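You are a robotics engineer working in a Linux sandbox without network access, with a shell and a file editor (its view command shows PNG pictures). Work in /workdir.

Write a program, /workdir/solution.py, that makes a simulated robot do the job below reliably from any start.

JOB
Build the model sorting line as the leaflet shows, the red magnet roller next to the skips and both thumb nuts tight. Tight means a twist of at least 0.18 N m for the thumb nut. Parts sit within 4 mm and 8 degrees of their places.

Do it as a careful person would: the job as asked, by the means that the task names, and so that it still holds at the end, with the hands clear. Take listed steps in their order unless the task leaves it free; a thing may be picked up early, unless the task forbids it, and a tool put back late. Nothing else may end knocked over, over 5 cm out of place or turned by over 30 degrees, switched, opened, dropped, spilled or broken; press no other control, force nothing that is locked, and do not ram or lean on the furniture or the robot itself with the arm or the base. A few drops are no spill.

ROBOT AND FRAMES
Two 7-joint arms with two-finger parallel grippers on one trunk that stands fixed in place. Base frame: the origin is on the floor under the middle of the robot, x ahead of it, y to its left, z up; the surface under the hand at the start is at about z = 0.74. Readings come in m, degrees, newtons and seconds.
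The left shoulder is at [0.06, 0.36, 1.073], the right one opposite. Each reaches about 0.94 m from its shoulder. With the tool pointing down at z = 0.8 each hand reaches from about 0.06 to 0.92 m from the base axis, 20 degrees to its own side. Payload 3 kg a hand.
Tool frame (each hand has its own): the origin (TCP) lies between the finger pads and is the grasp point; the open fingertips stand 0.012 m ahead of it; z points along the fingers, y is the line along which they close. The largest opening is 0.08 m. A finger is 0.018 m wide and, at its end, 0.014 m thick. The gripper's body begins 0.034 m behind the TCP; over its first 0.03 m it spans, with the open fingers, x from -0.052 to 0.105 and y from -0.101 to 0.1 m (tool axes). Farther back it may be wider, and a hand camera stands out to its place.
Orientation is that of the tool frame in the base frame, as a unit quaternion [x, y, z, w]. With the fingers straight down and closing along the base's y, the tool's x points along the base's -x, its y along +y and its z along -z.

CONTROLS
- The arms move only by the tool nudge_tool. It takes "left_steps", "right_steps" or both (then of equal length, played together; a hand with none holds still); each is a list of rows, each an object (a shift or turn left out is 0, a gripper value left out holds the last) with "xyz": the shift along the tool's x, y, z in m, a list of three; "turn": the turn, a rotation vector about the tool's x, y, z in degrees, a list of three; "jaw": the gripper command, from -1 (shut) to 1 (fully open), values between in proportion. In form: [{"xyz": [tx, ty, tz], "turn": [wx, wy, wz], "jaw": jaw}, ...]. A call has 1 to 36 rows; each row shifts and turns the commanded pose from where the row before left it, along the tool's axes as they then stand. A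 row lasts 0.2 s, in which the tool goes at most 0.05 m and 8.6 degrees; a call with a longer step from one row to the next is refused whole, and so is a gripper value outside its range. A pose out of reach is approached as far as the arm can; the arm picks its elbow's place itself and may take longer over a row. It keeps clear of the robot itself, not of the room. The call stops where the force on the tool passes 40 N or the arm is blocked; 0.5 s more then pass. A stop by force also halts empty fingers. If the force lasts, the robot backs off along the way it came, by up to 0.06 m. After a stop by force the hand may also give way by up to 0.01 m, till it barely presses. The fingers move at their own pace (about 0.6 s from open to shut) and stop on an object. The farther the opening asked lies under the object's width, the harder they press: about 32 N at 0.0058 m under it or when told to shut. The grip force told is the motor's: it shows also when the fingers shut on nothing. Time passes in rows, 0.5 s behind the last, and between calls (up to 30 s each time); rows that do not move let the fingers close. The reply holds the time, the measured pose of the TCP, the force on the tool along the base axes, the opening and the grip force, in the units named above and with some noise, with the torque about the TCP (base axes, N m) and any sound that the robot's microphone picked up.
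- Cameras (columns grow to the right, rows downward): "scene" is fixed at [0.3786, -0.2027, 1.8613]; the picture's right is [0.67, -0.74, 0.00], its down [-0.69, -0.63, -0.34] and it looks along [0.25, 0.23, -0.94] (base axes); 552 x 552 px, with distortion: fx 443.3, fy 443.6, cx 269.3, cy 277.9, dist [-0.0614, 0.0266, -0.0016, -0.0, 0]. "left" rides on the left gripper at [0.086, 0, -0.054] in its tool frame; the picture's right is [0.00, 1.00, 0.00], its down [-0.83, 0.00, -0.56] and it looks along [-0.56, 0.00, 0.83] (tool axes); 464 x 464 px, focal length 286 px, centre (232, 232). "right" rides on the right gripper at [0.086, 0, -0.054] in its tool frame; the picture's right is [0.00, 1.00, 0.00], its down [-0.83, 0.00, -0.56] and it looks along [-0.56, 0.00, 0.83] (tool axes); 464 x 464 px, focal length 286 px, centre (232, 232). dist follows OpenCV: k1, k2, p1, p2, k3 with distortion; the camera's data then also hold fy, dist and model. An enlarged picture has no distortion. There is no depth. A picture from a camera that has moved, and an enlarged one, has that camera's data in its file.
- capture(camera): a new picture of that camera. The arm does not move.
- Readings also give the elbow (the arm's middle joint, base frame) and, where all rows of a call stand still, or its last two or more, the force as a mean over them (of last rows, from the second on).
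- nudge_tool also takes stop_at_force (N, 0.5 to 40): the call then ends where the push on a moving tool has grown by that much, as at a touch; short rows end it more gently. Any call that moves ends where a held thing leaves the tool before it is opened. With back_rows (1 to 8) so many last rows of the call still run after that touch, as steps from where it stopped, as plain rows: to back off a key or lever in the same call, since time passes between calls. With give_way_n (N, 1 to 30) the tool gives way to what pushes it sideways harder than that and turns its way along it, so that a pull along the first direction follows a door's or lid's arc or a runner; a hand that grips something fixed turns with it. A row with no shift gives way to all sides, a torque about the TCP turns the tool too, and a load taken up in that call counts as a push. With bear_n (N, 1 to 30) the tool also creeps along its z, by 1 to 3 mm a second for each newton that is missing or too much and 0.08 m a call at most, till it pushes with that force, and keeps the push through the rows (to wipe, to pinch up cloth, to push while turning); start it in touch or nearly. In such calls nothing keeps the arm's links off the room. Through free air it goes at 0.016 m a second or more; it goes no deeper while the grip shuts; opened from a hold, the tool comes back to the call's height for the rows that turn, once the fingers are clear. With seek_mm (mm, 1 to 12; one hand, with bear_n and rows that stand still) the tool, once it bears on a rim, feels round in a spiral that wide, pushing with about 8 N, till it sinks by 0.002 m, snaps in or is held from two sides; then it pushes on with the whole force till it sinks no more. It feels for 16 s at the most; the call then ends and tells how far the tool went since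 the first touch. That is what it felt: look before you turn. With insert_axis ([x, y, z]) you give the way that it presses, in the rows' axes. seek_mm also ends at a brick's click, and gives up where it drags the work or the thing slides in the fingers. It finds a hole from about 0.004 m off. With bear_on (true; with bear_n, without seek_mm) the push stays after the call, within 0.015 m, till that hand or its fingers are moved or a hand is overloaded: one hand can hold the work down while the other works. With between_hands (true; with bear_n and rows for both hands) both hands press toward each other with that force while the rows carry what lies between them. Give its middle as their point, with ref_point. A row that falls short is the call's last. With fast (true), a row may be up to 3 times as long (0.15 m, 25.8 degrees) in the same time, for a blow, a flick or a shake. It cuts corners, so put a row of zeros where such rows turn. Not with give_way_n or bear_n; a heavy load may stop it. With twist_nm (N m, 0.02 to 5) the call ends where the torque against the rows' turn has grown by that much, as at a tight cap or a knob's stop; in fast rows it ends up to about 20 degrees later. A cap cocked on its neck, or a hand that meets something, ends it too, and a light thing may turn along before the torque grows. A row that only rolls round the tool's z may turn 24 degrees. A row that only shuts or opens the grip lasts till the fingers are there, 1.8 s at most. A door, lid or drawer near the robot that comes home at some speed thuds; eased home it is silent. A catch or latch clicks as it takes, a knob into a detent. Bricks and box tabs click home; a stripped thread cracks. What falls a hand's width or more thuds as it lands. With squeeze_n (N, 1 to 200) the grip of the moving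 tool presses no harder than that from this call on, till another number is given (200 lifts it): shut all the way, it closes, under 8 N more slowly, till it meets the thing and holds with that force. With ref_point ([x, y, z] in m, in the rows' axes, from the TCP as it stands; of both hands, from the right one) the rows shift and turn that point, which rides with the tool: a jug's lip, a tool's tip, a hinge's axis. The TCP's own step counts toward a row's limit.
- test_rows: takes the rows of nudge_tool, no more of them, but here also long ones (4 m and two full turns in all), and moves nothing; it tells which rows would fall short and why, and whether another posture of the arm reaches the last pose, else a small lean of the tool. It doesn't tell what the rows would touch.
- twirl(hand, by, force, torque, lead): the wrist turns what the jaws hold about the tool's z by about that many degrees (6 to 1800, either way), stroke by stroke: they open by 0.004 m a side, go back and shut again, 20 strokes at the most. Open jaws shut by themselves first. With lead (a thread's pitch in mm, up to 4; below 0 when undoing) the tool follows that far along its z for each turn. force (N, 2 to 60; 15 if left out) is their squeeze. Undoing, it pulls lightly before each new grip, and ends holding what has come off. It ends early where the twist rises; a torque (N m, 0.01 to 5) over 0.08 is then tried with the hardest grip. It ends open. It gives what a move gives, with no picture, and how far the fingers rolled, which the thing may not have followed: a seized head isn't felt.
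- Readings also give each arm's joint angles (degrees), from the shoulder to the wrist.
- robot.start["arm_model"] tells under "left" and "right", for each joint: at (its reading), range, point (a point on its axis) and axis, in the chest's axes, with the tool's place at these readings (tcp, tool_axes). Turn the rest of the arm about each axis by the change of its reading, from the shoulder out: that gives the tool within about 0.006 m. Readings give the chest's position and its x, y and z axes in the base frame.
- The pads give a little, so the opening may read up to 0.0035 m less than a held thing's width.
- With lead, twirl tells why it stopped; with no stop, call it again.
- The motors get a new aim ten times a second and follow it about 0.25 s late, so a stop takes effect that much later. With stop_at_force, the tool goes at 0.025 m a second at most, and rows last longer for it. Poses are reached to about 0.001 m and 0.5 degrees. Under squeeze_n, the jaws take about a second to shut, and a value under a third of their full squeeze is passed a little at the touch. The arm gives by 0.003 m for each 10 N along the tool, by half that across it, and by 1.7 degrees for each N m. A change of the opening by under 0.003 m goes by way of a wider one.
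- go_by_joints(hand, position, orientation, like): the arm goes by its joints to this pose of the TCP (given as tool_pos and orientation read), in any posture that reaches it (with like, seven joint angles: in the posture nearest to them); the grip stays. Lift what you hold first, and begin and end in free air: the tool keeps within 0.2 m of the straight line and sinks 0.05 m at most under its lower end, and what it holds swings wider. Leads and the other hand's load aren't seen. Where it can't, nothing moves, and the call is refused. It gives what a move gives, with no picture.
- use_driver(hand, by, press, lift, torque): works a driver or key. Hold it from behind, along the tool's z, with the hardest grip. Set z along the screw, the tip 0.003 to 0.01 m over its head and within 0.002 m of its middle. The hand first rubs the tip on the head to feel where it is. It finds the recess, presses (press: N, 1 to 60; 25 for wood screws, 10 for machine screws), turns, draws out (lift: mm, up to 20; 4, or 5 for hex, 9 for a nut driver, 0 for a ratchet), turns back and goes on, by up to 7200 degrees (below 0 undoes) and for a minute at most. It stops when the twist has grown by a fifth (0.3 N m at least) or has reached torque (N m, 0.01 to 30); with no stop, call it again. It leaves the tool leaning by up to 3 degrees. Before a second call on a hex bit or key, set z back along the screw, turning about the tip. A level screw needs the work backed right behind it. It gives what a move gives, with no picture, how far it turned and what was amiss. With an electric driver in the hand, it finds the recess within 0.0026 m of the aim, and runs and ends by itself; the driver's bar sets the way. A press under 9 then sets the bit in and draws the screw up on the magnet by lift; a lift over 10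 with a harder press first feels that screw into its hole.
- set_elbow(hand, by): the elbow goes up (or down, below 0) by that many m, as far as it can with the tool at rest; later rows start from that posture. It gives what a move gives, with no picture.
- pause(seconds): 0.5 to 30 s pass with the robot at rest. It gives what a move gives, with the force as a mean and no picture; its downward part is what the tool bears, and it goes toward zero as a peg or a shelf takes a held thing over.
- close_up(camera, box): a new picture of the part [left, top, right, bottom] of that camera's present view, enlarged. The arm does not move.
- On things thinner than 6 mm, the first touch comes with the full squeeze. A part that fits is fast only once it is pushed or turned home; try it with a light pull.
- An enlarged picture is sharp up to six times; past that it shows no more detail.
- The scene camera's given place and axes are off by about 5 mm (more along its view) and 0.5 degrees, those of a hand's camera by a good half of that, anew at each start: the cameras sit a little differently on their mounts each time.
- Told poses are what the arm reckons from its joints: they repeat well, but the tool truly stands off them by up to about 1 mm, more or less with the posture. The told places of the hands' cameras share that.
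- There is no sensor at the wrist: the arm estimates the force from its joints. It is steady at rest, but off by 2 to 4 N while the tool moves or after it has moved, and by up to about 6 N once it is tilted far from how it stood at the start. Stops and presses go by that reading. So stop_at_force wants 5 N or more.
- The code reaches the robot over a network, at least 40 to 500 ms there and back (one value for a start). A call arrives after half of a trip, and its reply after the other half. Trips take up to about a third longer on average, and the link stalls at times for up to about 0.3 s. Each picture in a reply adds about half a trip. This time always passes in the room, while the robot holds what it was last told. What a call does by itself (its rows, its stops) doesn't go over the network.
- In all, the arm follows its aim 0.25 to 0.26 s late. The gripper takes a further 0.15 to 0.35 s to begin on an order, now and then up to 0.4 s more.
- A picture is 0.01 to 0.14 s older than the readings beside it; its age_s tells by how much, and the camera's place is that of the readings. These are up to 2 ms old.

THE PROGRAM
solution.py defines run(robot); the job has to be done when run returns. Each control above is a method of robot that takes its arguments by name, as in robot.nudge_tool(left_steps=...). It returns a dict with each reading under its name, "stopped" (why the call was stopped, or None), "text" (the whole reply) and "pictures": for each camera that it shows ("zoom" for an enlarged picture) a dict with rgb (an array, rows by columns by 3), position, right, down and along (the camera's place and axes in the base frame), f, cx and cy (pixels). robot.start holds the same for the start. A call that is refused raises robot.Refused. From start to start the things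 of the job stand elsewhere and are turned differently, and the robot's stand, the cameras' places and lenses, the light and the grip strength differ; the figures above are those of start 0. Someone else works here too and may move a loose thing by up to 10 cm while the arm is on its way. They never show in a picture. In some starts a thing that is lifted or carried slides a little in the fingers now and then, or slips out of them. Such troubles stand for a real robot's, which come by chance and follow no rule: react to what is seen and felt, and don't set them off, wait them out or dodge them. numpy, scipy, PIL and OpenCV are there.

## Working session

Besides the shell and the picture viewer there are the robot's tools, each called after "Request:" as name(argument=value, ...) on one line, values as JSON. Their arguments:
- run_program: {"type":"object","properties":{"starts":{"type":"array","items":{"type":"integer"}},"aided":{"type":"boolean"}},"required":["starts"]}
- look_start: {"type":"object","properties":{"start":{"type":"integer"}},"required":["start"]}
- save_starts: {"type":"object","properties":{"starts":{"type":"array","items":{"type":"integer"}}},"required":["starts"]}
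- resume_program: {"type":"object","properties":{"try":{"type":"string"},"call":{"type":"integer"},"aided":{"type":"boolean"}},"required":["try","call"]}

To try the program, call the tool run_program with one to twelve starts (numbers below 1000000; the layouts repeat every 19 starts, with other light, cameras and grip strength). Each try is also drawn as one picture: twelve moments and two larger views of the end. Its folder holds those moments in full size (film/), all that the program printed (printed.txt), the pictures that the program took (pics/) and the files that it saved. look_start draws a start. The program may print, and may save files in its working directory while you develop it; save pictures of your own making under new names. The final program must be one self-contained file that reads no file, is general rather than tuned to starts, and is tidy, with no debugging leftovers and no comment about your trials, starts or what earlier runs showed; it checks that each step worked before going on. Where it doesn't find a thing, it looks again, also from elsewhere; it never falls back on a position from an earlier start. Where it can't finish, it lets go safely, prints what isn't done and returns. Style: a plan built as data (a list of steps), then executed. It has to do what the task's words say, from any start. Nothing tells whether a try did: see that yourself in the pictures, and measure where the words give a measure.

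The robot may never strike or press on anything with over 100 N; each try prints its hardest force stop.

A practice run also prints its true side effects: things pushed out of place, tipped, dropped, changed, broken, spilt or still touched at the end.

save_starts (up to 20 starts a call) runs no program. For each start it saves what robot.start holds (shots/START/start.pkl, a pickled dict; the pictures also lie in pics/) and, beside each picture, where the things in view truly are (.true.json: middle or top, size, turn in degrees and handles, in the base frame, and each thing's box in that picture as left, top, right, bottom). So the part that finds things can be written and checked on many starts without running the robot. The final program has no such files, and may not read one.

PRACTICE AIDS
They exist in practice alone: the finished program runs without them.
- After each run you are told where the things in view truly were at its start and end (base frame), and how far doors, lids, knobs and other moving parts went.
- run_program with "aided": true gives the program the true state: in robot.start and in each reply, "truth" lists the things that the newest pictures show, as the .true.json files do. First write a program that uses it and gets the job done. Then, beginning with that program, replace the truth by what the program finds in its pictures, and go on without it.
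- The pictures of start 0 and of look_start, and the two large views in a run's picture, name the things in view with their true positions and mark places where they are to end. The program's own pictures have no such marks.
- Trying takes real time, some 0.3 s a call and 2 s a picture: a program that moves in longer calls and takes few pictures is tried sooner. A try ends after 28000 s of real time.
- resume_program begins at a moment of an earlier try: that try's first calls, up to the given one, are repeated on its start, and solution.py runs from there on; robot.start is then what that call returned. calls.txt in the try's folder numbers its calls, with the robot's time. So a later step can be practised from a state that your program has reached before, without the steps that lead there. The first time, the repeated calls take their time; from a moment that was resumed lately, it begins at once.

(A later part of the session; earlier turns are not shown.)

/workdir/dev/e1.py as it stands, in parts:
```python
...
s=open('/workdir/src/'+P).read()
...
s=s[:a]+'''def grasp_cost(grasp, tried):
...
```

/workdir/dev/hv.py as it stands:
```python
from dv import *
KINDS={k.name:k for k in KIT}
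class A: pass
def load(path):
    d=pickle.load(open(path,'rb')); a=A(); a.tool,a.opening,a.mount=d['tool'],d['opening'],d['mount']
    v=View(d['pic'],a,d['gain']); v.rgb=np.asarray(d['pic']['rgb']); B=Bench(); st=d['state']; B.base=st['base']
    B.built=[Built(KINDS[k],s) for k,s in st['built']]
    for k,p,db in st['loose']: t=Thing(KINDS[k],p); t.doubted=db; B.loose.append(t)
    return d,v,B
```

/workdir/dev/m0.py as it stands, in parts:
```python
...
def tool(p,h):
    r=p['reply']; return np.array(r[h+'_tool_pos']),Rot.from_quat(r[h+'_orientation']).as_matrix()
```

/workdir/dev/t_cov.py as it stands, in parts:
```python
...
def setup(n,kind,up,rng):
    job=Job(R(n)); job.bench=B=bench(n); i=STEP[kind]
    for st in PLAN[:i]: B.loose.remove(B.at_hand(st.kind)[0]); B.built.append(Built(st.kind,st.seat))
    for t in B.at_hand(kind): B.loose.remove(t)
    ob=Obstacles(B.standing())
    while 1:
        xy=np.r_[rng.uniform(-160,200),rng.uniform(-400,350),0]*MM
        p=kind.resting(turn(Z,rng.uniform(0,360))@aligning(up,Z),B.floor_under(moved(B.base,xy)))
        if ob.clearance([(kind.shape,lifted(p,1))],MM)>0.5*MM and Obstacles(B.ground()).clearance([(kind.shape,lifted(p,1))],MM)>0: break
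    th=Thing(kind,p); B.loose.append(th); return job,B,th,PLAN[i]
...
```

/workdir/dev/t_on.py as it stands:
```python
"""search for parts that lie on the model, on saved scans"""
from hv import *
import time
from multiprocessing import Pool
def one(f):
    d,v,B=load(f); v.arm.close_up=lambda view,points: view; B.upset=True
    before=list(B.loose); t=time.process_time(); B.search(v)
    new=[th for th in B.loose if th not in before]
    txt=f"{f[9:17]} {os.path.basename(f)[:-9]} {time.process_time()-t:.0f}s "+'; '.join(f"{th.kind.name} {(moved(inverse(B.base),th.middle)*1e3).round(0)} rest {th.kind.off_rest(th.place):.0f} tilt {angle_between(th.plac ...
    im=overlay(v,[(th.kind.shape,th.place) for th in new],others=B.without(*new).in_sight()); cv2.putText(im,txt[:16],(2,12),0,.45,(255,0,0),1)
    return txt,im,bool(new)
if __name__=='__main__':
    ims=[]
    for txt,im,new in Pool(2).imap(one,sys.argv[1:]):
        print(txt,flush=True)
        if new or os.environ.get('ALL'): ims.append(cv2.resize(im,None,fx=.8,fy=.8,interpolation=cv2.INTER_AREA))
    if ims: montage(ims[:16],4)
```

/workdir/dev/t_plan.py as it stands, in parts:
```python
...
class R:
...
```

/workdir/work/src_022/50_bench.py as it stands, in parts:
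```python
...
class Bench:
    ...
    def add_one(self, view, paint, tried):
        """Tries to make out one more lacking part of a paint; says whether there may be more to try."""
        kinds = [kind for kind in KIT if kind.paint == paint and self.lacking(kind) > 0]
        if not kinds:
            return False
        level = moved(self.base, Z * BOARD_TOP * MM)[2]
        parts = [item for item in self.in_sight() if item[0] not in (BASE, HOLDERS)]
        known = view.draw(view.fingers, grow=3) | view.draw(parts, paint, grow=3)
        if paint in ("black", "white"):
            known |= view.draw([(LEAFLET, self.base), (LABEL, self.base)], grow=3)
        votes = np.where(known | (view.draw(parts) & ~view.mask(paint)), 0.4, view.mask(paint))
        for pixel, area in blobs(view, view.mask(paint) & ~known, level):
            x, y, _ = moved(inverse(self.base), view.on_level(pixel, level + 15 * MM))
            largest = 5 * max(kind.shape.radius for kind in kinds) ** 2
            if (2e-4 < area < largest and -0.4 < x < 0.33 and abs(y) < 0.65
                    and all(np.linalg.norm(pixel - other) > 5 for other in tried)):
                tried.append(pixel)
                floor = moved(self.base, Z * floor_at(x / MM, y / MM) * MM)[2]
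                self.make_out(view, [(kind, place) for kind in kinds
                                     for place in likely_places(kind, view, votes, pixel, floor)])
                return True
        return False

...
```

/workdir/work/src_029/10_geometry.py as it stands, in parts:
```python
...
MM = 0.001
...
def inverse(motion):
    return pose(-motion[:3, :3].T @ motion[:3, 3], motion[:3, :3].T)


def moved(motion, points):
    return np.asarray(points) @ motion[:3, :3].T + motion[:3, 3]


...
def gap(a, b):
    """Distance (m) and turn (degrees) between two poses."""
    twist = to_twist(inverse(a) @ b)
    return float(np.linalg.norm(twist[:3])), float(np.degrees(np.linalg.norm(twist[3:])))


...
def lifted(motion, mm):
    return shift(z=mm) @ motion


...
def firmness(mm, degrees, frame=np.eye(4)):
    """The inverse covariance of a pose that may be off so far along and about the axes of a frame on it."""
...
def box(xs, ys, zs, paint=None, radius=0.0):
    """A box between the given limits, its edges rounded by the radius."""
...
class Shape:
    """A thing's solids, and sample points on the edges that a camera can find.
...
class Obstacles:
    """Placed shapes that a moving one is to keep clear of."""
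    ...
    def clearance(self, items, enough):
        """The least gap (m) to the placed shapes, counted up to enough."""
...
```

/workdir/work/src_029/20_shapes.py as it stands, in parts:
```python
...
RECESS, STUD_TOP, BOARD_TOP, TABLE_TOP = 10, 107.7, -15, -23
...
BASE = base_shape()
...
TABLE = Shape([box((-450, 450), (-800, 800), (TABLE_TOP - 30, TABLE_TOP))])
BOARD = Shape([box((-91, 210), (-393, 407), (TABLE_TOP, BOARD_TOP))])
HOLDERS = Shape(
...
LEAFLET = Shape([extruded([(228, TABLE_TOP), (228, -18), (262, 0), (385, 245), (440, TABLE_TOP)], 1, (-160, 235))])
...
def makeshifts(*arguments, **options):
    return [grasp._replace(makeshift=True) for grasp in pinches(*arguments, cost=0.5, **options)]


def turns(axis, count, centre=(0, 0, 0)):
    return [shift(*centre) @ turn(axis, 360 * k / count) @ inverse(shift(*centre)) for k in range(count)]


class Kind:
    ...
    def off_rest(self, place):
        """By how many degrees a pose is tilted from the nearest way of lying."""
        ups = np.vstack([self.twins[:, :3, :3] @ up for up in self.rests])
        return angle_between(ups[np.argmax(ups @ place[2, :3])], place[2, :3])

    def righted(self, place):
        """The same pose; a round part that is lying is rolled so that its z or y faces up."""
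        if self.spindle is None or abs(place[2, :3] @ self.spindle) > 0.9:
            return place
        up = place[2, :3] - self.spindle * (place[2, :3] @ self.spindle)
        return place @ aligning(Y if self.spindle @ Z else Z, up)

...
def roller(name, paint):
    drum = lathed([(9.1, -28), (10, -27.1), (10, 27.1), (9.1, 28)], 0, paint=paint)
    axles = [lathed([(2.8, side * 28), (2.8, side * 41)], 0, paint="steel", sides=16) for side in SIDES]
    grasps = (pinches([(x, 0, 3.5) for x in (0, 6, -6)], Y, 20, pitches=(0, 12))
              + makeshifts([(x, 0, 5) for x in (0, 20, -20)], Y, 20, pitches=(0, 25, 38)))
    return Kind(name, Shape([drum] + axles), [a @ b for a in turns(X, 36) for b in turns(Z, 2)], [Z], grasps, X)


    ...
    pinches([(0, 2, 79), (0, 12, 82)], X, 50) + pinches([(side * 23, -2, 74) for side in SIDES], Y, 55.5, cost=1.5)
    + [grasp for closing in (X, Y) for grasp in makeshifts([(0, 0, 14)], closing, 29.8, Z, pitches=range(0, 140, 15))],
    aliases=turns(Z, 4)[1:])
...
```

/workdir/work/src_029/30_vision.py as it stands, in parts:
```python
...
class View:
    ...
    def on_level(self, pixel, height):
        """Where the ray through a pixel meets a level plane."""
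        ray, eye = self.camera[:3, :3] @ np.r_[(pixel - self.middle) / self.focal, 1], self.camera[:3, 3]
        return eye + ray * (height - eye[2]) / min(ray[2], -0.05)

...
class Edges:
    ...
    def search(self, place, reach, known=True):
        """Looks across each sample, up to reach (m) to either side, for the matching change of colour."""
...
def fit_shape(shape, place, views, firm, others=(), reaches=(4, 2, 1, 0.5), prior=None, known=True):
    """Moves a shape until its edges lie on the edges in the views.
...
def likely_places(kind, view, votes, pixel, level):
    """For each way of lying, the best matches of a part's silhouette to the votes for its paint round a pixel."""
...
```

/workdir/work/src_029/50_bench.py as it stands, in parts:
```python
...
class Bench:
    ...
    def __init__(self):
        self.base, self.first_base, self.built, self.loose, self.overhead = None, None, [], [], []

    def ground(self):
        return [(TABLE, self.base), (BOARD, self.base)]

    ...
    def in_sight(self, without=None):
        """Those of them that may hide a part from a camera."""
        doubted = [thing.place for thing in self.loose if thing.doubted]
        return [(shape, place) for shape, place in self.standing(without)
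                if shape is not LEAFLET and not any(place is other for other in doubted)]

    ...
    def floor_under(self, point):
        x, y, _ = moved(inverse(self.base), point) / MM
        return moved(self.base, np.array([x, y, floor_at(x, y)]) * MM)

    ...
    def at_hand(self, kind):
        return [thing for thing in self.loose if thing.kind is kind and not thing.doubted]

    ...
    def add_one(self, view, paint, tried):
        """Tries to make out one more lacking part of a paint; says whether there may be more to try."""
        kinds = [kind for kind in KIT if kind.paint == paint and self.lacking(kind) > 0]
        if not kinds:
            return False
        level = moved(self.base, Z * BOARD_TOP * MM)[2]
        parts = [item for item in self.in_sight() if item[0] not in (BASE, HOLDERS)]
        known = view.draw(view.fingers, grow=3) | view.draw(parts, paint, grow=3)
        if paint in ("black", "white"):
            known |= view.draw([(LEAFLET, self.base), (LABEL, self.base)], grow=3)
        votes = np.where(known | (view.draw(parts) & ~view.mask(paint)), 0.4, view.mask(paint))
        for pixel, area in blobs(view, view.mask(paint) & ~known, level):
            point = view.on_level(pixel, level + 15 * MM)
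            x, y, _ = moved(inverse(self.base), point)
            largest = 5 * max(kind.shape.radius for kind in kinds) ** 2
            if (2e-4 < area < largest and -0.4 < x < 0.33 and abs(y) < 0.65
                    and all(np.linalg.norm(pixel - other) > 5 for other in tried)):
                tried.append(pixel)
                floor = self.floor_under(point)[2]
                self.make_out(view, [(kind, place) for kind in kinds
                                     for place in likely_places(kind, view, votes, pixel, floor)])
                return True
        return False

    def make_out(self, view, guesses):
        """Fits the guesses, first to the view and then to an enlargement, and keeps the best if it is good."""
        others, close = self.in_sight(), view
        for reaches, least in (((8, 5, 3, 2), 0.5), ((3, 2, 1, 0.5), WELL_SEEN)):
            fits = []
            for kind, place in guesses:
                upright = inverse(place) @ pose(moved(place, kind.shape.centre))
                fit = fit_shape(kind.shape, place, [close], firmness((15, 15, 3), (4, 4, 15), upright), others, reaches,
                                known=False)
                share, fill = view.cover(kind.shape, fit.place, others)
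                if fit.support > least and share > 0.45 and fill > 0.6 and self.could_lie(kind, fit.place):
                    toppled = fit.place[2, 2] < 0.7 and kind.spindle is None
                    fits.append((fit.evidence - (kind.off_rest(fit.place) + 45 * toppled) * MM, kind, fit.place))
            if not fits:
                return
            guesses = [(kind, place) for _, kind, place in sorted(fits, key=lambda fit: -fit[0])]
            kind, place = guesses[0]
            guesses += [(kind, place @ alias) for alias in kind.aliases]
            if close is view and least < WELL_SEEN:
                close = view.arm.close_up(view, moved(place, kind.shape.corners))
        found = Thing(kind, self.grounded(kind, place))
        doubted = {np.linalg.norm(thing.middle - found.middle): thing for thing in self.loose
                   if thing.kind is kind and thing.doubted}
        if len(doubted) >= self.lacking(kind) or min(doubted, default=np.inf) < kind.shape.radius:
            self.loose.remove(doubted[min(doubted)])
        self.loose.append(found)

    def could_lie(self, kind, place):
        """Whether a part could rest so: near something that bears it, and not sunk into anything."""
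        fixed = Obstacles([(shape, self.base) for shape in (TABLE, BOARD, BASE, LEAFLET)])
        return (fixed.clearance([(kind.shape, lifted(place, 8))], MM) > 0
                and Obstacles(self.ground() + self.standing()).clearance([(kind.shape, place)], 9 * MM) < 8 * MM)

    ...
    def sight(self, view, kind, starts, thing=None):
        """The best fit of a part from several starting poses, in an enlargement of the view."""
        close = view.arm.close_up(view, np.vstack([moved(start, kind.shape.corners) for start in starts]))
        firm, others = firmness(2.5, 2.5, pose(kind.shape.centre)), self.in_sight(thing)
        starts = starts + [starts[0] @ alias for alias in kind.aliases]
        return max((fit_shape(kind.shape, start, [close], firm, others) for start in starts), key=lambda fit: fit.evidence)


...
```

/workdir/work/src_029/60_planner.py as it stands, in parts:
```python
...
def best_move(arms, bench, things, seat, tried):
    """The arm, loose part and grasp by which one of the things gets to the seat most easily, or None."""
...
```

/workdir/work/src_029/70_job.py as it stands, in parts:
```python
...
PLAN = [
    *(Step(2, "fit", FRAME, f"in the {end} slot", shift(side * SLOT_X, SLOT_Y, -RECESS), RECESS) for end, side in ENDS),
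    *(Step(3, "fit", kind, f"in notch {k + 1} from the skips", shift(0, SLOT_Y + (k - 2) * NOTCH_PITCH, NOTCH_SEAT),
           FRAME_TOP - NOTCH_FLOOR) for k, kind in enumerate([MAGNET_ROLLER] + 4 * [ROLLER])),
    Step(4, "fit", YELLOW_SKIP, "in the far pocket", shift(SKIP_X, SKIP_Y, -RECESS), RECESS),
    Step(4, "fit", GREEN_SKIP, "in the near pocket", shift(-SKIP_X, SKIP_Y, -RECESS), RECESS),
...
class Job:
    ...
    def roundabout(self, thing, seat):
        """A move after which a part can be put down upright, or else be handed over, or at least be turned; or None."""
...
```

View /workdir/work/a.png

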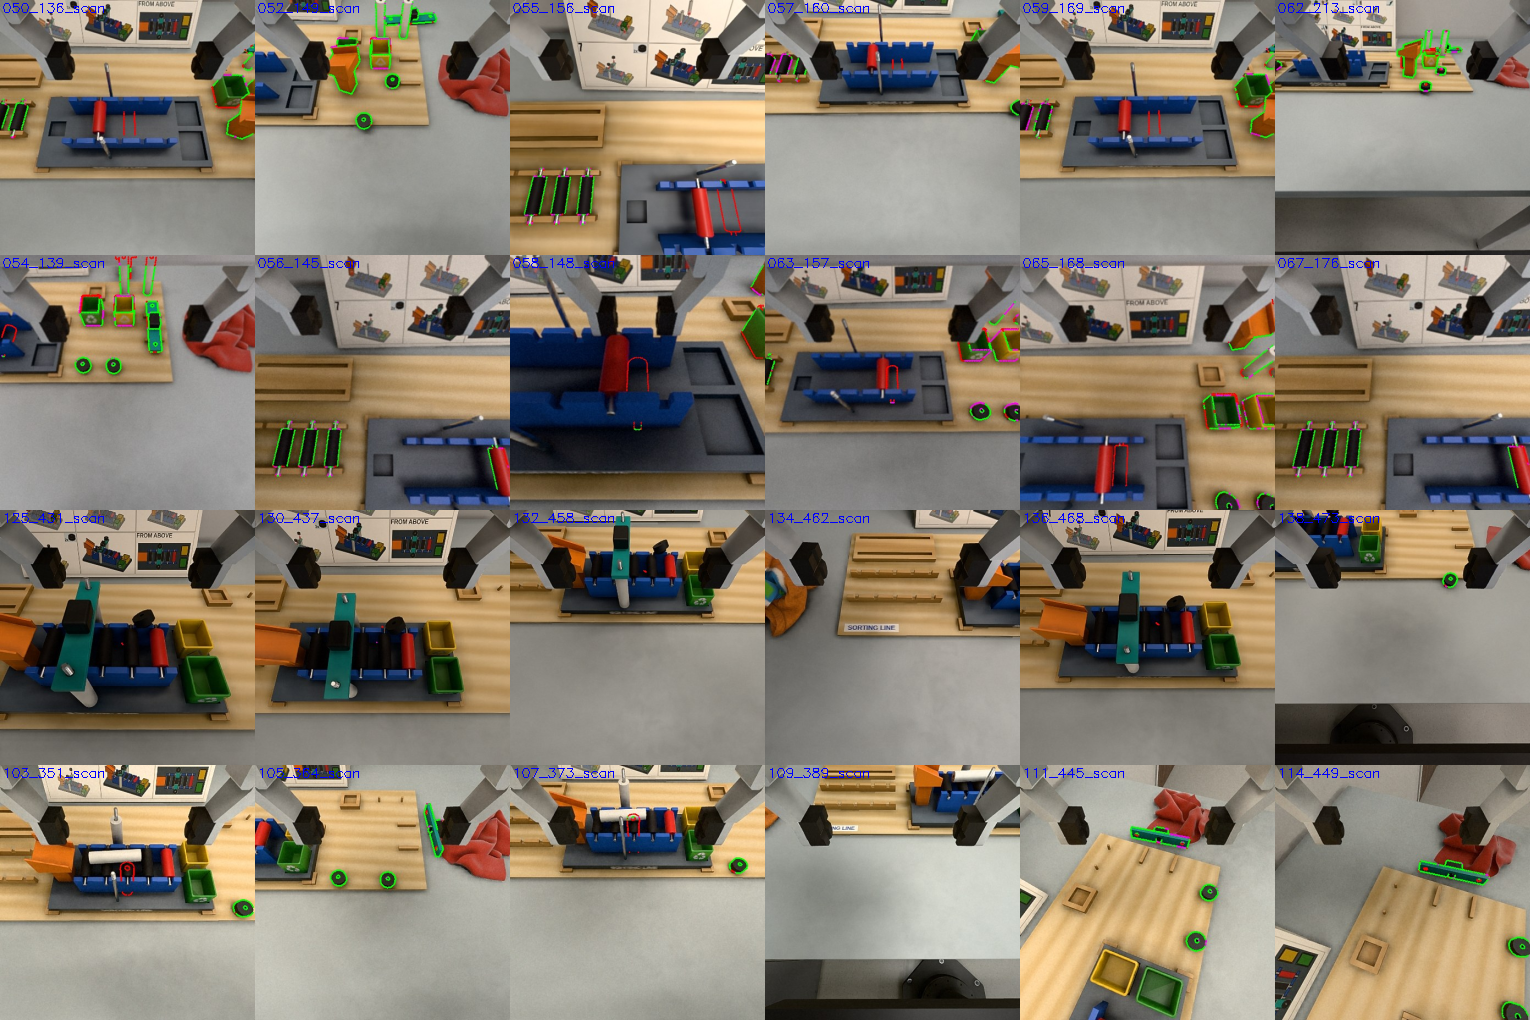

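```bash
cd /workdir && cat > dev/e4.py <<'EOF'
import sys; sys.path.insert(0,'dev'); from ed import *
sub(B,'''        self.base, self.first_base, self.built, self.loose, self.overhead = None, None, [], [], []
''','''        self.base, self.first_base, self.built, self.loose, self.overhead = None, None, [], [], []
        self.upset = False  # once a part has fallen, parts may lean and may lie on others
''')
sub(B,'''            point = view.on_level(pixel, level + 15 * MM)
            x, y, _ = moved(inverse(self.base), point)
''','''            x, y, _ = moved(inverse(self.base), view.on_level(pixel, level + 15 * MM))
''')
sub(B,'''                floor = self.floor_under(point)[2]
                self.make_out(view, [(kind, place) for kind in kinds
                                     for place in likely_places(kind, view, votes, pixel, floor)])
                return True
        return False
''','''                self.make_out(view, [(kind, place) for height in self.levels(view, pixel) for kind in kinds
                                     for place in likely_places(kind, view, votes, pixel, height)])
                return True
        return False

    def levels(self, view, pixel):
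        """The heights at which a part that shows at a pixel may lie."""
        floor = self.floor_under(view.on_level(pixel, self.base[2, 3]))[2]
        yield floor
        props = Obstacles(self.in_sight())
        for level in floor + np.arange(15, 120, 15) * MM if self.upset else ():
            spot = view.on_level(pixel, level + 10 * MM)[:2]
            near = ((props.low[:, :2] - 20 * MM < spot) & (spot < props.high[:, :2] + 20 * MM)).all(axis=1)
            if (near & (abs(props.high[:, 2] - level - 12 * MM) < 20 * MM)).any():
                yield level
''')
sub(B,'''        others, close = self.in_sight(), view
''','''        others, close = self.in_sight(), view
        sink, tilt = (8, 15) if self.upset else (3, 4)
''')
sub(B,'''                fit = fit_shape(kind.shape, place, [close], firmness((15, 15, 3), (4, 4, 15), upright), others, reaches,
                                known=False)
''','''                firm = firmness((15, 15, sink), (tilt, tilt, 15), upright)
                fit = fit_shape(kind.shape, place, [close], firm, others, reaches, known=False)
''')
sub(B,'''        fixed = Obstacles([(shape, self.base) for shape in (TABLE, BOARD, BASE, LEAFLET)])
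        return (fixed.clearance([(kind.shape, lifted(place, 8))], MM) > 0
''','''        fixed = Obstacles([*self.ground(), (LEAFLET, self.base), (SLAB, self.base)])
        return (fixed.clearance([(kind.shape, lifted(place, 8))], MM) > 0
''')
sub(SH,'''BOARD = Shape(''','''SLAB = Shape([box((-72, 72), (-155, 155), (BOARD_TOP, -RECESS / 2))])
BOARD = Shape(''')
EOF
python3 dev/e4.py; export OMP_NUM_THREADS=1 OPENBLAS_NUM_THREADS=1; R=runs/029_start; time python3 dev/t_on.py ${R}96/dbg/{050,055,057,059}*scan.pkl ${R}100/dbg/{056,058,063,065}*scan.pkl ${R}95/dbg/{125,130,132,136}*scan.pkl ${R}107/dbg/{103,107,109}*scan.pkl
```

```text
start96/ 050_136 0s red magnet roller [10. 44. 29.] rest 1 tilt 1
start96/ 055_156 0s red magnet roller [ 1. 38. 27.] rest 2 tilt 2
start96/ 057_160 1s red magnet roller [24. 45. 24.] rest 2 tilt 2
start96/ 059_169 0s red magnet roller [11. 44. 28.] rest 2 tilt 2
start100 056_145 0s 
start100 058_148 0s 
start100 063_157 0s red magnet roller [ 11. -30.  15.] rest 22 tilt 22
start100 065_168 0s red magnet roller [ -3. -25.  21.] rest 9 tilt 9
start95/ 125_431 3s thumb nut [ 33. -47.  58.] rest 5 tilt 36
start95/ 130_437 3s thumb nut [ 35. -47.  55.] rest 3 tilt 37
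start95/ 132_458 2s thumb nut [ 35. -48.  55.] rest 2 tilt 33
start95/ 136_468 4s thumb nut [ 37. -47.  54.] rest 3 tilt 37
start107 103_351 0s pillar [ 3. 27. 58.] rest 1 tilt 91
start107 107_373 0s pillar [ 2. 26. 59.] rest 2 tilt 92
start107 109_389 1s pillar [30. 18. 42.] rest 3 tilt 93
real	0m11.200s
user	0m16.189s
sys	0m0.266s
```

View /workdir/work/a.png

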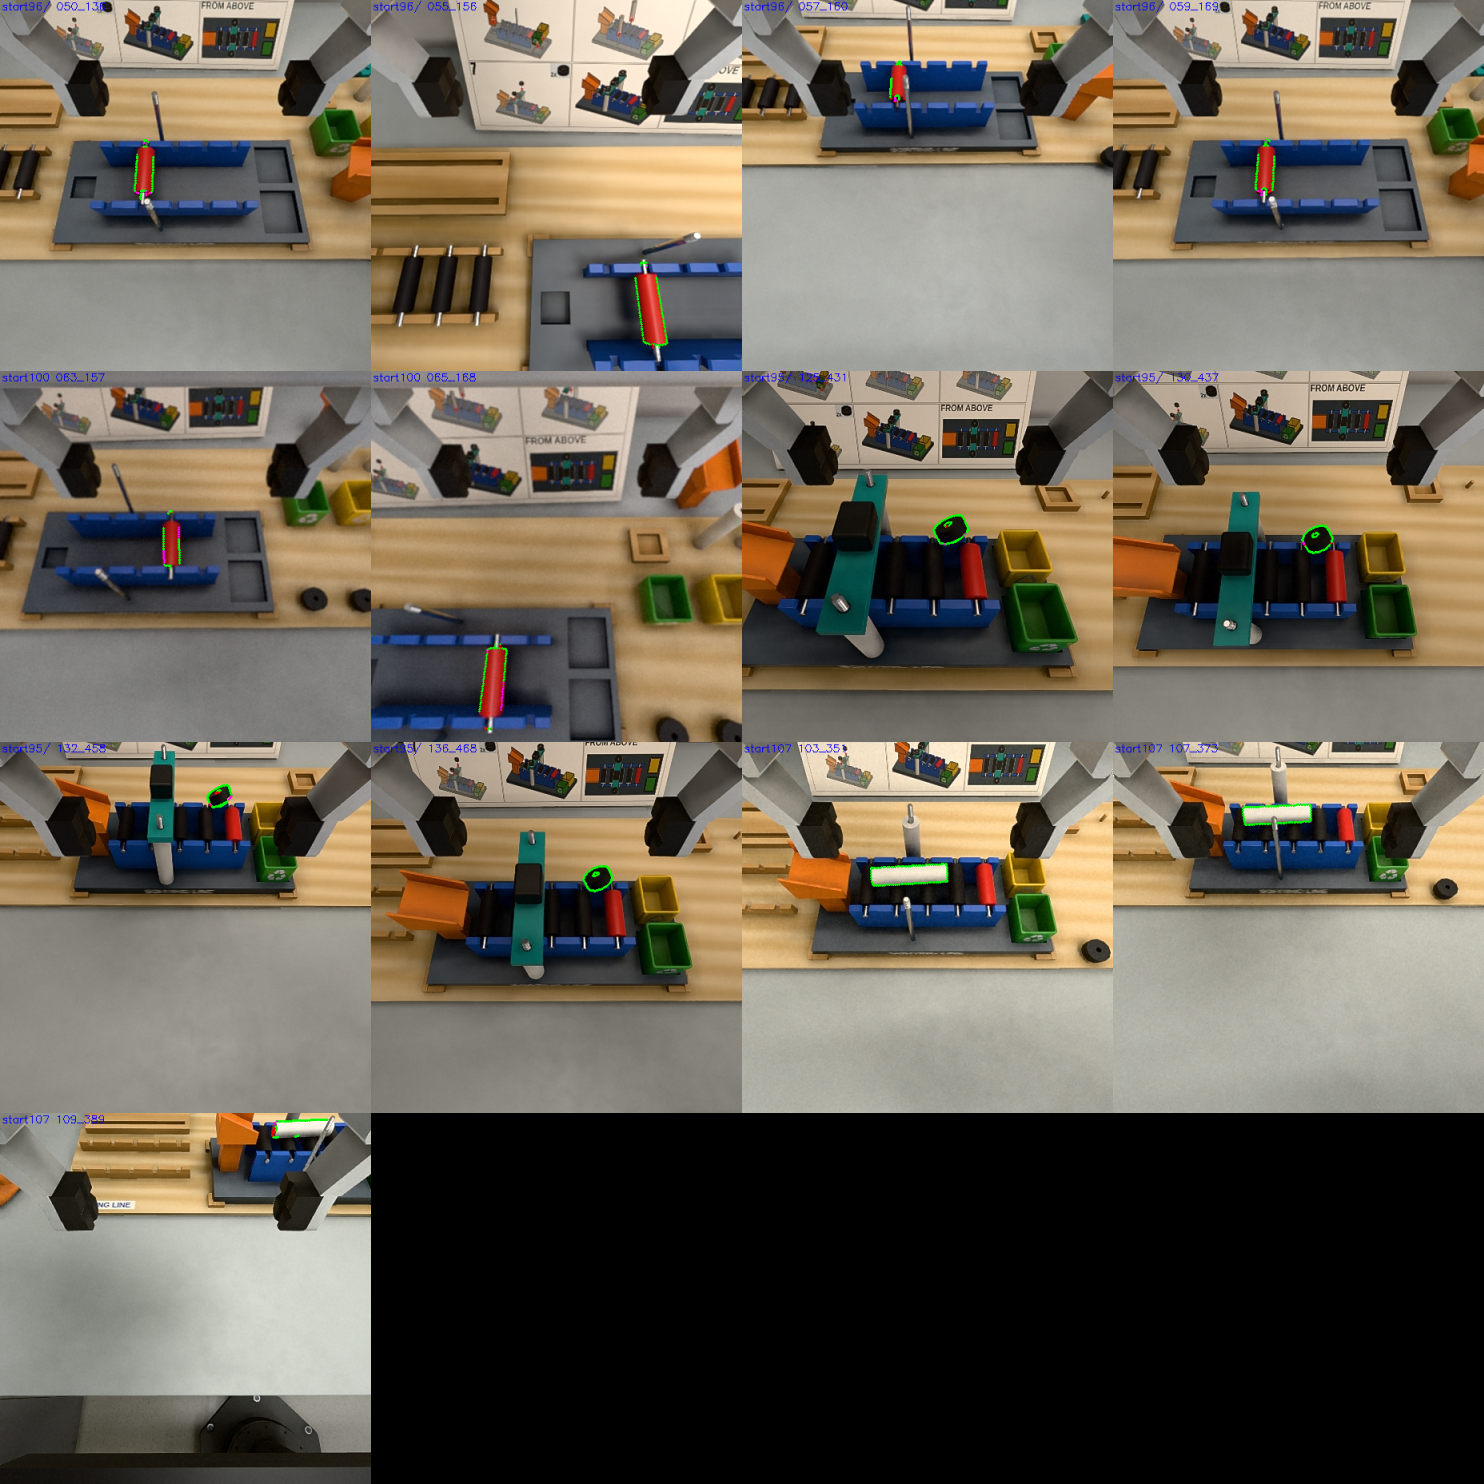

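```bash
cd /workdir && python3 - <<'EOF'
import sys; sys.path.insert(0,'dev'); from ed import *
sub(B,'''((props.low[:, :2] - 20 * MM < spot) & (spot < props.high[:, :2] + 20 * MM))''','''((props.low[:, :2] - 35 * MM < spot) & (spot < props.high[:, :2] + 35 * MM))''')
EOF
export OMP_NUM_THREADS=1 OPENBLAS_NUM_THREADS=1; R=runs/029_start; python3 dev/t_on.py ${R}96/dbg/{050,055,057,059}*scan.pkl ${R}100/dbg/{056,058,063,065}*scan.pkl; grep -n "FORCED\|scan.*+\|SETBACK" ${R}111/log.txt | tail -32 | cut -c1-170;  grep -n "FORCED\|scan.*+\|SETBACK" ${R}109/log.txt | tail -42 | cut -c1-170
```

```text
start96/ 050_136 1s red magnet roller [ 4. 42. 40.] rest 5 tilt 5
start96/ 055_156 1s red magnet roller [ 4. 42. 39.] rest 0 tilt 0
start96/ 057_160 1s red magnet roller [-4. 41. 47.] rest 2 tilt 2
start96/ 059_169 1s red magnet roller [11. 44. 28.] rest 2 tilt 2
start100 056_145 1s red magnet roller [ -1. -30.  38.] rest 1 tilt 1
start100 058_148 0s 
start100 063_157 1s red magnet roller [ -3. -32.  43.] rest 6 tilt 6
start100 065_168 1s red magnet roller [ -2. -30.  38.] rest 2 tilt 2
3:[28] scan left 8.4s 10 pics +side frame [178.88 292.39  14.94] tilt 0; +side frame [122.78 292.44  15.07] tilt 0; +red magnet roller [ 26.78 332.52  -4.16] tilt 2; +bla
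4:[40] scan right 5.5s 10 pics +yellow skip [  79.73 -293.33    5.18] tilt 0; +green skip [ 119.36 -121.33    5.19] tilt 0; +feed chute [ 229.97 -350.41   27.19] tilt 0; 
8:[48] SETBACK the side frame slipped out of the fingers
11:[76] scan left 1.6s 2 pics +side frame [171.86 282.82  18.26] tilt 16
89:[256] FORCED DROP green skip over [ -33.52 -146.19  131.04]
90:[257] SETBACK the green skip slipped out of the fingers
138:[367] FORCED DROP camera bridge over [ 18.45 -83.43 143.42]
139:[368] SETBACK the camera bridge slipped out of the fingers
141:[380] scan right 0.9s 2 pics +camera bridge [  37.96 -127.66   19.51] tilt 179
151:[391] SETBACK the camera bridge is not seen in the fingers
156:[393] SETBACK the camera bridge is not seen in the fingers
161:[401] scan right 0.8s 2 pics +camera bridge [-148.75 -121.55   -7.46] tilt 0
177:[437] FORCED DROP thumb nut over [ 55.09  23.92 147.85]
178:[438] SETBACK the thumb nut slipped out of the fingers
179:[442] scan right 1.6s 2 pics +thumb nut [108.32 -18.61  -6.97] tilt 0
181:[445] scan right 1.0s 2 pics +thumb nut [  69.31 -249.65   -6.95] tilt 1
182:[445] SETBACK the thumb nut is not where it was
3:[27] scan left 7.6s 11 pics +side frame [178.76 291.29  14.69] tilt 0; +side frame [122.66 291.4   14.95] tilt 0; +red magnet roller [ 25.61 330.96  -2.42] tilt 0; +bla
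4:[37] scan right 4.5s 8 pics +yellow skip [  80.21 -293.24    5.22] tilt 0; +green skip [  64.87 -210.76    6.75] tilt 0; +pillar [ 164.91 -353.23   27.52] tilt 0; +pill
5:[42] scan right 1.1s 2 pics +feed chute [150.03 -21.03  34.41] tilt 0
20:[69] SETBACK the side frame slipped out of the fingers
30:[83] SETBACK the fingers did not close on the part
38:[93] SETBACK the fingers did not close on the part
43:[96] SETBACK there is no room to take the side frame
57:[112] SETBACK the side frame could not go in as it was held
58:[115] scan left 1.4s 2 pics +side frame [-151.37  119.44  -18.77] tilt 91
71:[136] SETBACK the side frame could not go in as it was held
79:[150] SETBACK the side frame is not seen in the near slot
91:[169] SETBACK the side frame is not seen in the near slot
93:[193] scan left 1.2s 2 pics +side frame [-31.34  43.28  22.25] tilt 6
153:[342] FORCED DROP yellow skip over [  33.43 -146.55  130.07]
154:[343] SETBACK the yellow skip slipped out of the fingers
157:[362] scan right 2.2s 2 pics +green skip [  66.25 -210.33    5.29] tilt 0
162:[421] SETBACK the right arm does not reach its pose
163:[424] SETBACK the right arm does not reach its pose
164:[427] SETBACK the right arm does not reach its pose
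165:[430] SETBACK the right arm does not reach its pose
166:[435] SETBACK the left arm does not reach its pose
167:[438] SETBACK the left arm does not reach its pose
168:[450] scan right 0.8s 2 pics +yellow skip [  18.65 -179.6     7.35] tilt 176
173:[454] SETBACK the yellow skip is not where it was
180:[532] SETBACK the right arm does not reach its pose
181:[535] SETBACK the right arm does not reach its pose
182:[538] SETBACK the right arm does not reach its pose
183:[541] SETBACK the right arm does not reach its pose
184:[547] SETBACK the left arm does not reach its pose
185:[550] SETBACK the left arm does not reach its pose
191:[565] SETBACK the yellow skip is not where it was
193:[580] scan right 1.1s 2 pics +yellow skip [  18.77 -174.92   12.46] tilt 24
249:[706] FORCED DROP camera bridge over [ 51.21 -76.55 146.13]
250:[707] SETBACK the camera bridge slipped out of the fingers
252:[721] scan right 0.8s 2 pics +camera bridge [ 117.62 -122.7     0.89] tilt 103
265:[742] SETBACK the camera bridge could not go in as it was held
278:[769] SETBACK the thumb nut slipped out of the fingers
279:[772] scan right 1.3s 2 pics +thumb nut [ -53.03 -274.58   -6.89] tilt 1
```

```bash
cd /workdir && export OMP_NUM_THREADS=1 OPENBLAS_NUM_THREADS=1; R=runs/029_start; ALL=1 python3 dev/t_on.py $(ls ${R}111/dbg/*scan.pkl | awk -F_ '$3>368 && $3<385') $(ls ${R}109/dbg/*scan.pkl | awk -F_ '$3>343 && $3<600' | head -14)
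```

```text
start111 107_380 2s camera bridge [  33. -132.   40.] rest 1 tilt 1
start109 098_359 3s yellow skip [  19. -173.   13.] rest 32 tilt 32
start109 100_362 5s yellow skip [  17. -172.   13.] rest 19 tilt 19; green skip [  67. -210.    5.] rest 1 tilt 1
start109 101_378 3s yellow skip [  17. -173.   14.] rest 34 tilt 146
start109 102_380 2s green skip [  66. -210.    7.] rest 4 tilt 4
start109 103_416 2s yellow skip [  14. -170.   15.] rest 41 tilt 49
start109 104_418 1s green skip [  66. -211.    6.] rest 1 tilt 1
start109 106_450 2s yellow skip [  21. -175.   20.] rest 4 tilt 176
start109 110_469 2s yellow skip [  18. -176.   12.] rest 23 tilt 23
start109 111_489 3s yellow skip [  17. -173.   15.] rest 34 tilt 146
start109 112_491 2s green skip [  66. -210.    7.] rest 3 tilt 3
start109 113_527 2s yellow skip [  17. -173.   14.] rest 33 tilt 33
start109 114_529 1s green skip [  66. -212.    6.] rest 1 tilt 1
start109 115_561 1s yellow skip [  20. -175.   20.] rest 6 tilt 174
start109 119_580 2s yellow skip [  19. -174.   13.] rest 27 tilt 27
```

View /workdir/work/a.png

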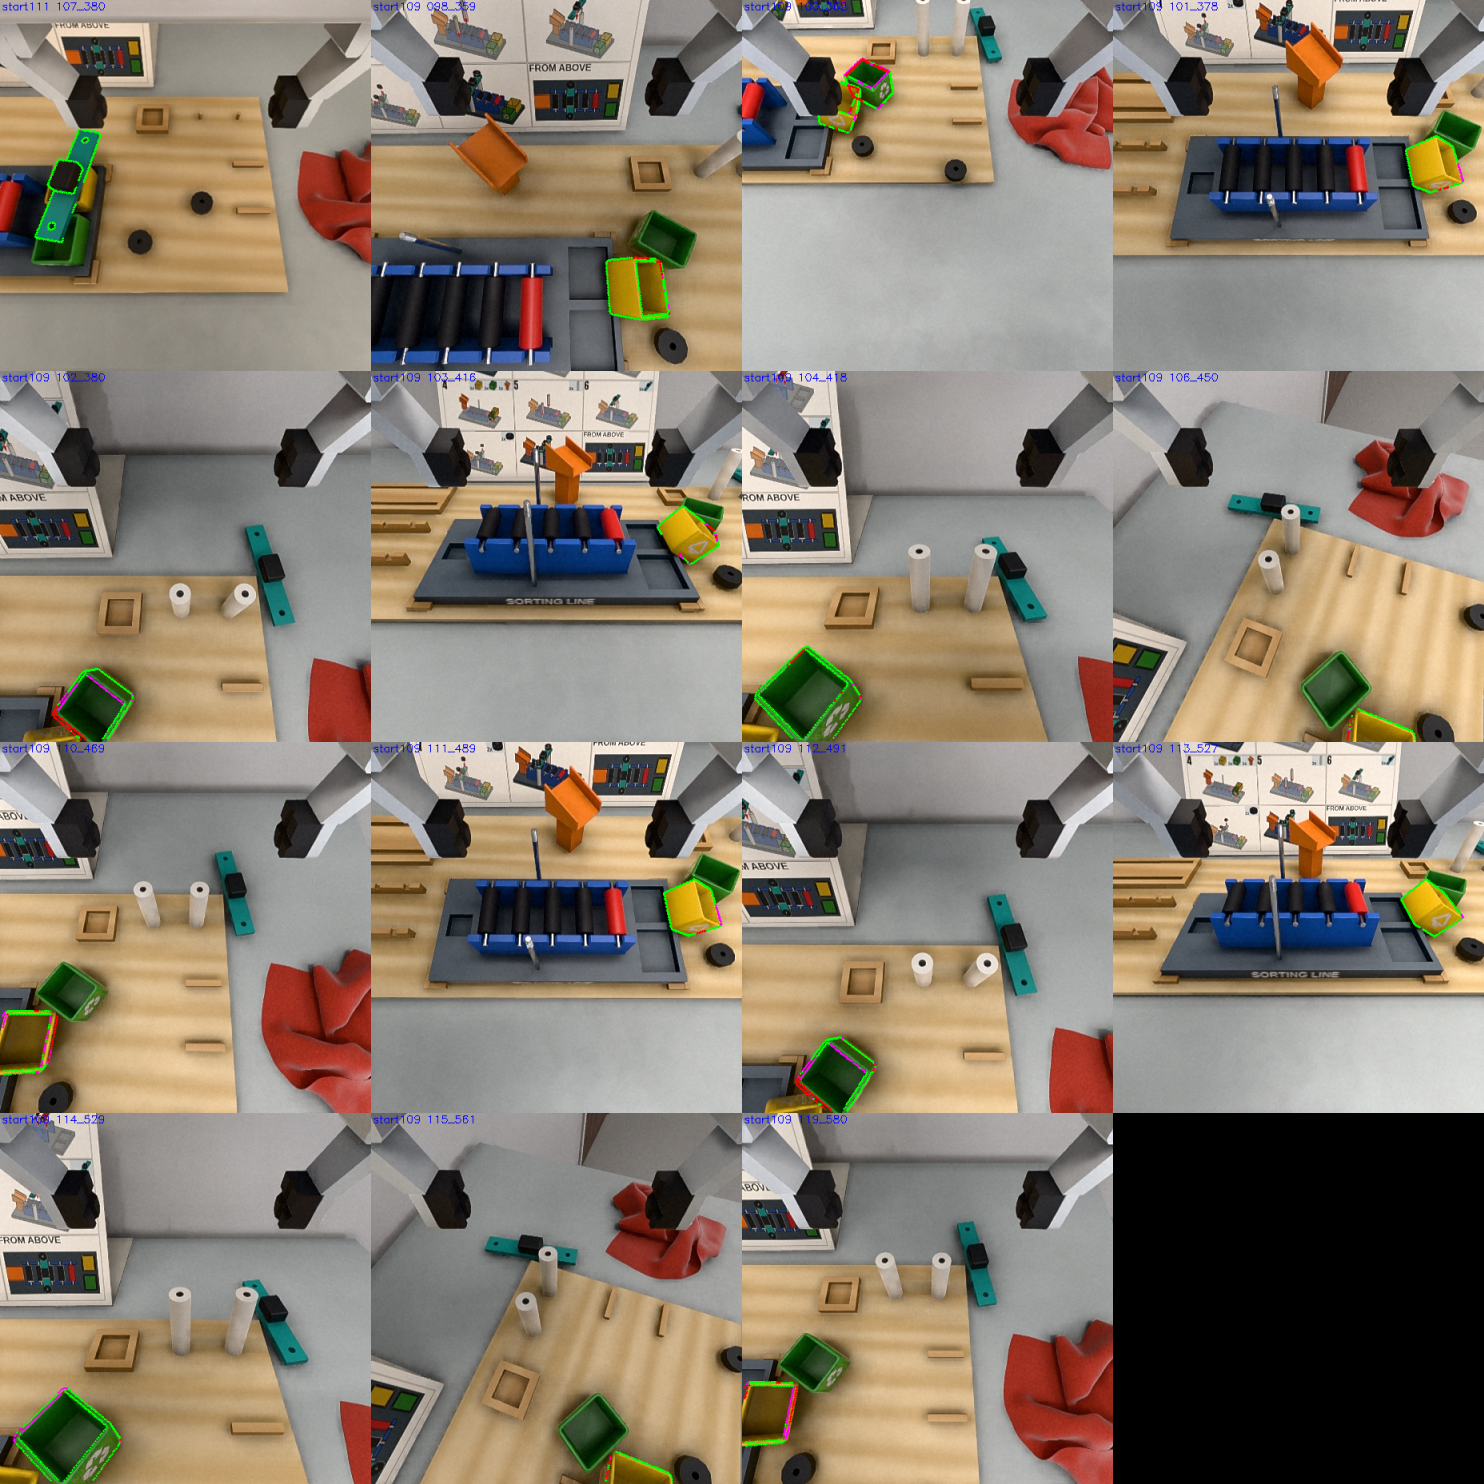

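```bash
cd /workdir && python3 - <<'EOF'
import sys; sys.path.insert(0,'dev'); from ed import *
sub(SH,'''    def righted(self, place):''','''    def toppled(self, place):
        return place[2, 2] < 0.7 and self.spindle is None

    def lookalikes(self, place):
        """The poses that may be mistaken for this one: its aliases and, if it is toppled, the part turned over."""
        over = turns(X, 2, self.shape.centre / MM)[1:] if self.toppled(place) else []
        return [place @ alias for alias in (*self.aliases, *over)]

    def righted(self, place):''')
sub(B,'''                    toppled = fit.place[2, 2] < 0.7 and kind.spindle is None
                    fits.append((fit.evidence - (kind.off_rest(fit.place) + 45 * toppled) * MM, kind, fit.place))
''','''                    oddness = kind.off_rest(fit.place) + 45 * kind.toppled(fit.place)
                    fits.append((fit.evidence - oddness * MM, kind, fit.place))
''')
sub(B,'''            guesses += [(kind, place @ alias) for alias in kind.aliases]''','''            guesses += [(kind, other) for other in kind.lookalikes(place)]''')
sub(B,'''        starts = starts + [starts[0] @ alias for alias in kind.aliases]''','''        starts = starts + kind.lookalikes(starts[0])''')
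sub(SH,'''              + makeshifts([(x, 0, 5) for x in (0, 20, -20)], Y, 20, pitches=(0, 25, 38)))''',
'''              + makeshifts([(x, 0, 5) for x in (0, 20, -20)], Y, 20, pitches=(0, 25, 38))
              + makeshifts([(0, y, 16) for y in (0, 4)], X, 56, pitches=(0,)))''')
sub(SH,'''    + [grasp for closing in (X, Y) for grasp in makeshifts([(0, 0, 14)], closing, 29.8, Z, pitches=range(0, 140, 15))],''',
'''    + [grasp for closing in (X, Y) for height, pitches in ((14, range(0, 140, 15)), (30, (60, 75, 90, 105)), (45, (60, 75, 90)))
       for grasp in makeshifts([(0, 0, height)], closing, 29.8, Z, pitches=pitches)],''')
EOF
cat > dev/t_case.py <<'EOF'
"""planning on saved states: pkl start kind"""
from hv import *
from t_plan import R
import time
from multiprocessing import Pool
def job_of(f):
    d,v,B=load(f); n=int(f.split('start')[1].split('/')[0]); job=Job(R(n%19)); job.bench=B; B.first_base=B.base; B.upset=True
    v.arm.close_up=lambda view,points: view
    if 'scan' in f: B.search(v)
    B.loose=[t for t in B.loose if not t.doubted]
    built=[p.seat for p in B.built]
    job.todo=[s for s in PLAN if not any(gap(s.seat,b)[0]<1e-6 for b in built)]
    return job,B
def one(f):
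    job,B=job_of(f); st=job.todo[0]; seat=B.base@st.seat; out=[f+' '+st.kind.name]
    for th in B.at_hand(st.kind):
        t=time.time(); m=best_move(job.arms,B,[th],seat,[]); tag='direct'
        if m is None: m=job.roundabout(th,seat); tag='roundabout'
        out.append(f"  {(moved(inverse(B.base),th.middle)*1e3).round(0)} {tag} "+(f"{m.arm.name} g{m.grasp.tool[:3,3]*1e3} z{m.grasp.tool[:3,2].round(1)} w{m.grasp.width*1e3:.0f} cost {m.cost:.1f}" if m else 'NONE')+f' {time.time()-t:.0f}s')
    return '\n'.join(out)
if __name__=='__main__':
    for t in Pool(2).imap(one,sys.argv[1:]): print(t,flush=True)
EOF
export OMP_NUM_THREADS=1 OPENBLAS_NUM_THREADS=1; R=runs/029_start; python3 dev/t_on.py $(ls ${R}109/dbg/*scan.pkl | awk -F_ '$3>343 && $3<600' | head -14) | grep yellow;  python3 dev/t_case.py ${R}97/dbg/069*.pkl ${R}99/dbg/094*.pkl ${R}101/dbg/074*.pkl ${R}104/dbg/052*.pkl ${R}96/dbg/055*.pkl ${R}100/dbg/065*.pkl ${R}95/dbg/130*.pkl ${R}107/dbg/103*.pkl ${R}109/dbg/098*.pkl ${R}111/dbg/107*.pkl
```

```text
start109 098_359 3s yellow skip [  19. -173.   13.] rest 32 tilt 32
start109 100_362 4s yellow skip [  17. -172.   13.] rest 19 tilt 19; green skip [  67. -210.    5.] rest 1 tilt 1
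start109 101_378 3s yellow skip [  17. -173.   14.] rest 34 tilt 146
start109 103_416 2s yellow skip [  14. -170.   15.] rest 41 tilt 49
start109 106_450 2s yellow skip [  23. -183.    7.] rest 1 tilt 91
start109 110_469 2s yellow skip [  18. -176.   12.] rest 23 tilt 23
start109 111_489 2s yellow skip [  19. -175.   13.] rest 33 tilt 33
start109 113_527 2s yellow skip [  17. -173.   14.] rest 33 tilt 33
start109 115_561 2s yellow skip [  20. -175.   20.] rest 6 tilt 174
start109 119_580 2s yellow skip [  19. -174.   13.] rest 27 tilt 27
runs/029_start97/dbg/069_207_examine.pkl black roller
  [ 15. 166.  -5.] roundabout left g[ 0.  4. 16.] z[ 0.  0. -1.] w56 cost 1.7 20s
runs/029_start99/dbg/094_305_examine.pkl feed chute
  [116.  60.  13.] roundabout left g[-4.  0. 34.] z[1. 0. 0.] w30 cost 2.9 3s
runs/029_start101/dbg/074_235_examine.pkl black roller
  [ 11. 124.  12.] roundabout right g[ 0.  4. 16.] z[ 0.  0. -1.] w56 cost 1.9 28s
runs/029_start104/dbg/052_128_examine.pkl red magnet roller
  [ 21. 272.   9.] roundabout left g[ 0.  4. 16.] z[ 0.  0. -1.] w56 cost 1.8 15s
runs/029_start96/dbg/055_156_scan.pkl red magnet roller
  [ 4. 42. 39.] direct right g[6.  0.  3.5] z[ 0.  0. -1.] w20 cost 0.4 0s
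runs/029_start100/dbg/065_168_scan.pkl red magnet roller
  [ -2. -30.  38.] direct right g[0.  0.  3.5] z[ 0.  0. -1.] w20 cost 0.1 0s
runs/029_start95/dbg/130_437_scan.pkl thumb nut
  [-102. -311.  -14.] direct right g[ 0.  0. 20.] z[ 0.  0. -1.] w29 cost 0.7 0s
  [ 35. -47.  55.] direct left g[ 0.   0.  16.5] z[ 0.  0. -1.] w29 cost 1.6 1s
runs/029_start107/dbg/103_351_scan.pkl pillar
  [ 3. 27. 58.] direct left g[ 0.     2.925 79.728] z[ 0.  -0.7 -0.7] w20 cost 3.8 3s
runs/029_start109/dbg/098_359_scan.pkl yellow skip
  [  19. -173.   13.] direct right g[25.6  0.  37. ] z[ 0.  0. -1.] w3 cost 1.4 1s
runs/029_start111/dbg/107_380_scan.pkl camera bridge
  [  33. -132.   40.] direct right g[ 0.  0. 22.] z[ 0.  0. -1.] w24 cost 0.1 0s
```

```bash
cd /workdir && sed -i "s/xy=np.r_\[rng.uniform(-160,200),rng.uniform(-400,350),0\]\*MM/xy=(np.r_[rng.uniform(-110,130),rng.uniform(-210,220),0] if os.environ.get('NEAR') else np.r_[rng.uniform(-160,200),rng.uniform(-400,350),0])*MM/" dev/t_cov.py; export OMP_NUM_THREADS=1 OPENBLAS_NUM_THREADS=1; time NEAR=1 N=16 timeout 570 python3 dev/t_cov.py roller pillar nut
```

```text
black roller [0. 0. 1.] D:2.4 D:1.5 P:1.6(22s) D:3.1 D:1.9 P:1.6 D:4.7 P:1.1 D:1.9 D:1.8 P:2.0 P:1.6(17s) D:1.6 D:4.3 P:1.7 D:1.7
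pillar [0. 0. 1.] D:0.4 D:0.2 D:0.3 D:0.4 D:0.2 D:0.2 D:0.2 D:0.3 D:0.3 D:0.3 D:0.3 D:0.3 D:0.2 D:0.2 D:0.3 D:0.2
pillar [0. 1. 0.] H49:1.2 H49:0.6 H49:1.9 -@14,113,133 D:3.7 -@4,119,-103 D:4.8 H45:1.7 -@13,127,95 -@0,102,-23 D:3.2 -@5,45,-174 H45:0.7 H49:0.7 D:4.0 D:3.8
thumb nut [0. 0. 1.] D:0.4 -@17,67,57 D:2.8 D:0.4 D:3.6 D:1.1 D:0.1 D:2.3 D:0.9 -@4,-8,-44 D:2.1 -@13,13,28 D:2.4 D:0.2 D:2.7 D:3.8
thumb nut [0.6 0.2 0.8] -@17,-4,-40 -@17,65,-32 -@1,89,-115 -@6,54,114 D:2.1 D:1.5 D:1.7 D:1.7 D:1.1 -@11,59,-39 D:5.6 D:2.7 D:4.6 -@6,5,-81 -@10,-63,-34 -@13,-1,-11
thumb nut [1.  0.3 0. ] D:4.8 -@13,-54,54 -@5,104,42 D:3.4 -@13,125,-87 -@15,126,120 D:3.3 H58:1.2 H58:0.7 H58:0.6 D:3.4 -@8,58,62 H67:2.8 H58:1.9 H71:2.8 H58:2.0
thumb nut [-0. -0. -1.] H71:0.6 H71:0.8 H71:1.0 -@3,-9,-77 H71:0.8 H71:0.9 H71:0.5 H71:0.6 H70:1.1 H71:3.0 H71:0.5 H71:1.5 -@11,54,60 H71:4.3 -@4,14,-65 H71:2.8
real	3m10.182s
user	5m58.577s
sys	0m0.268s
```

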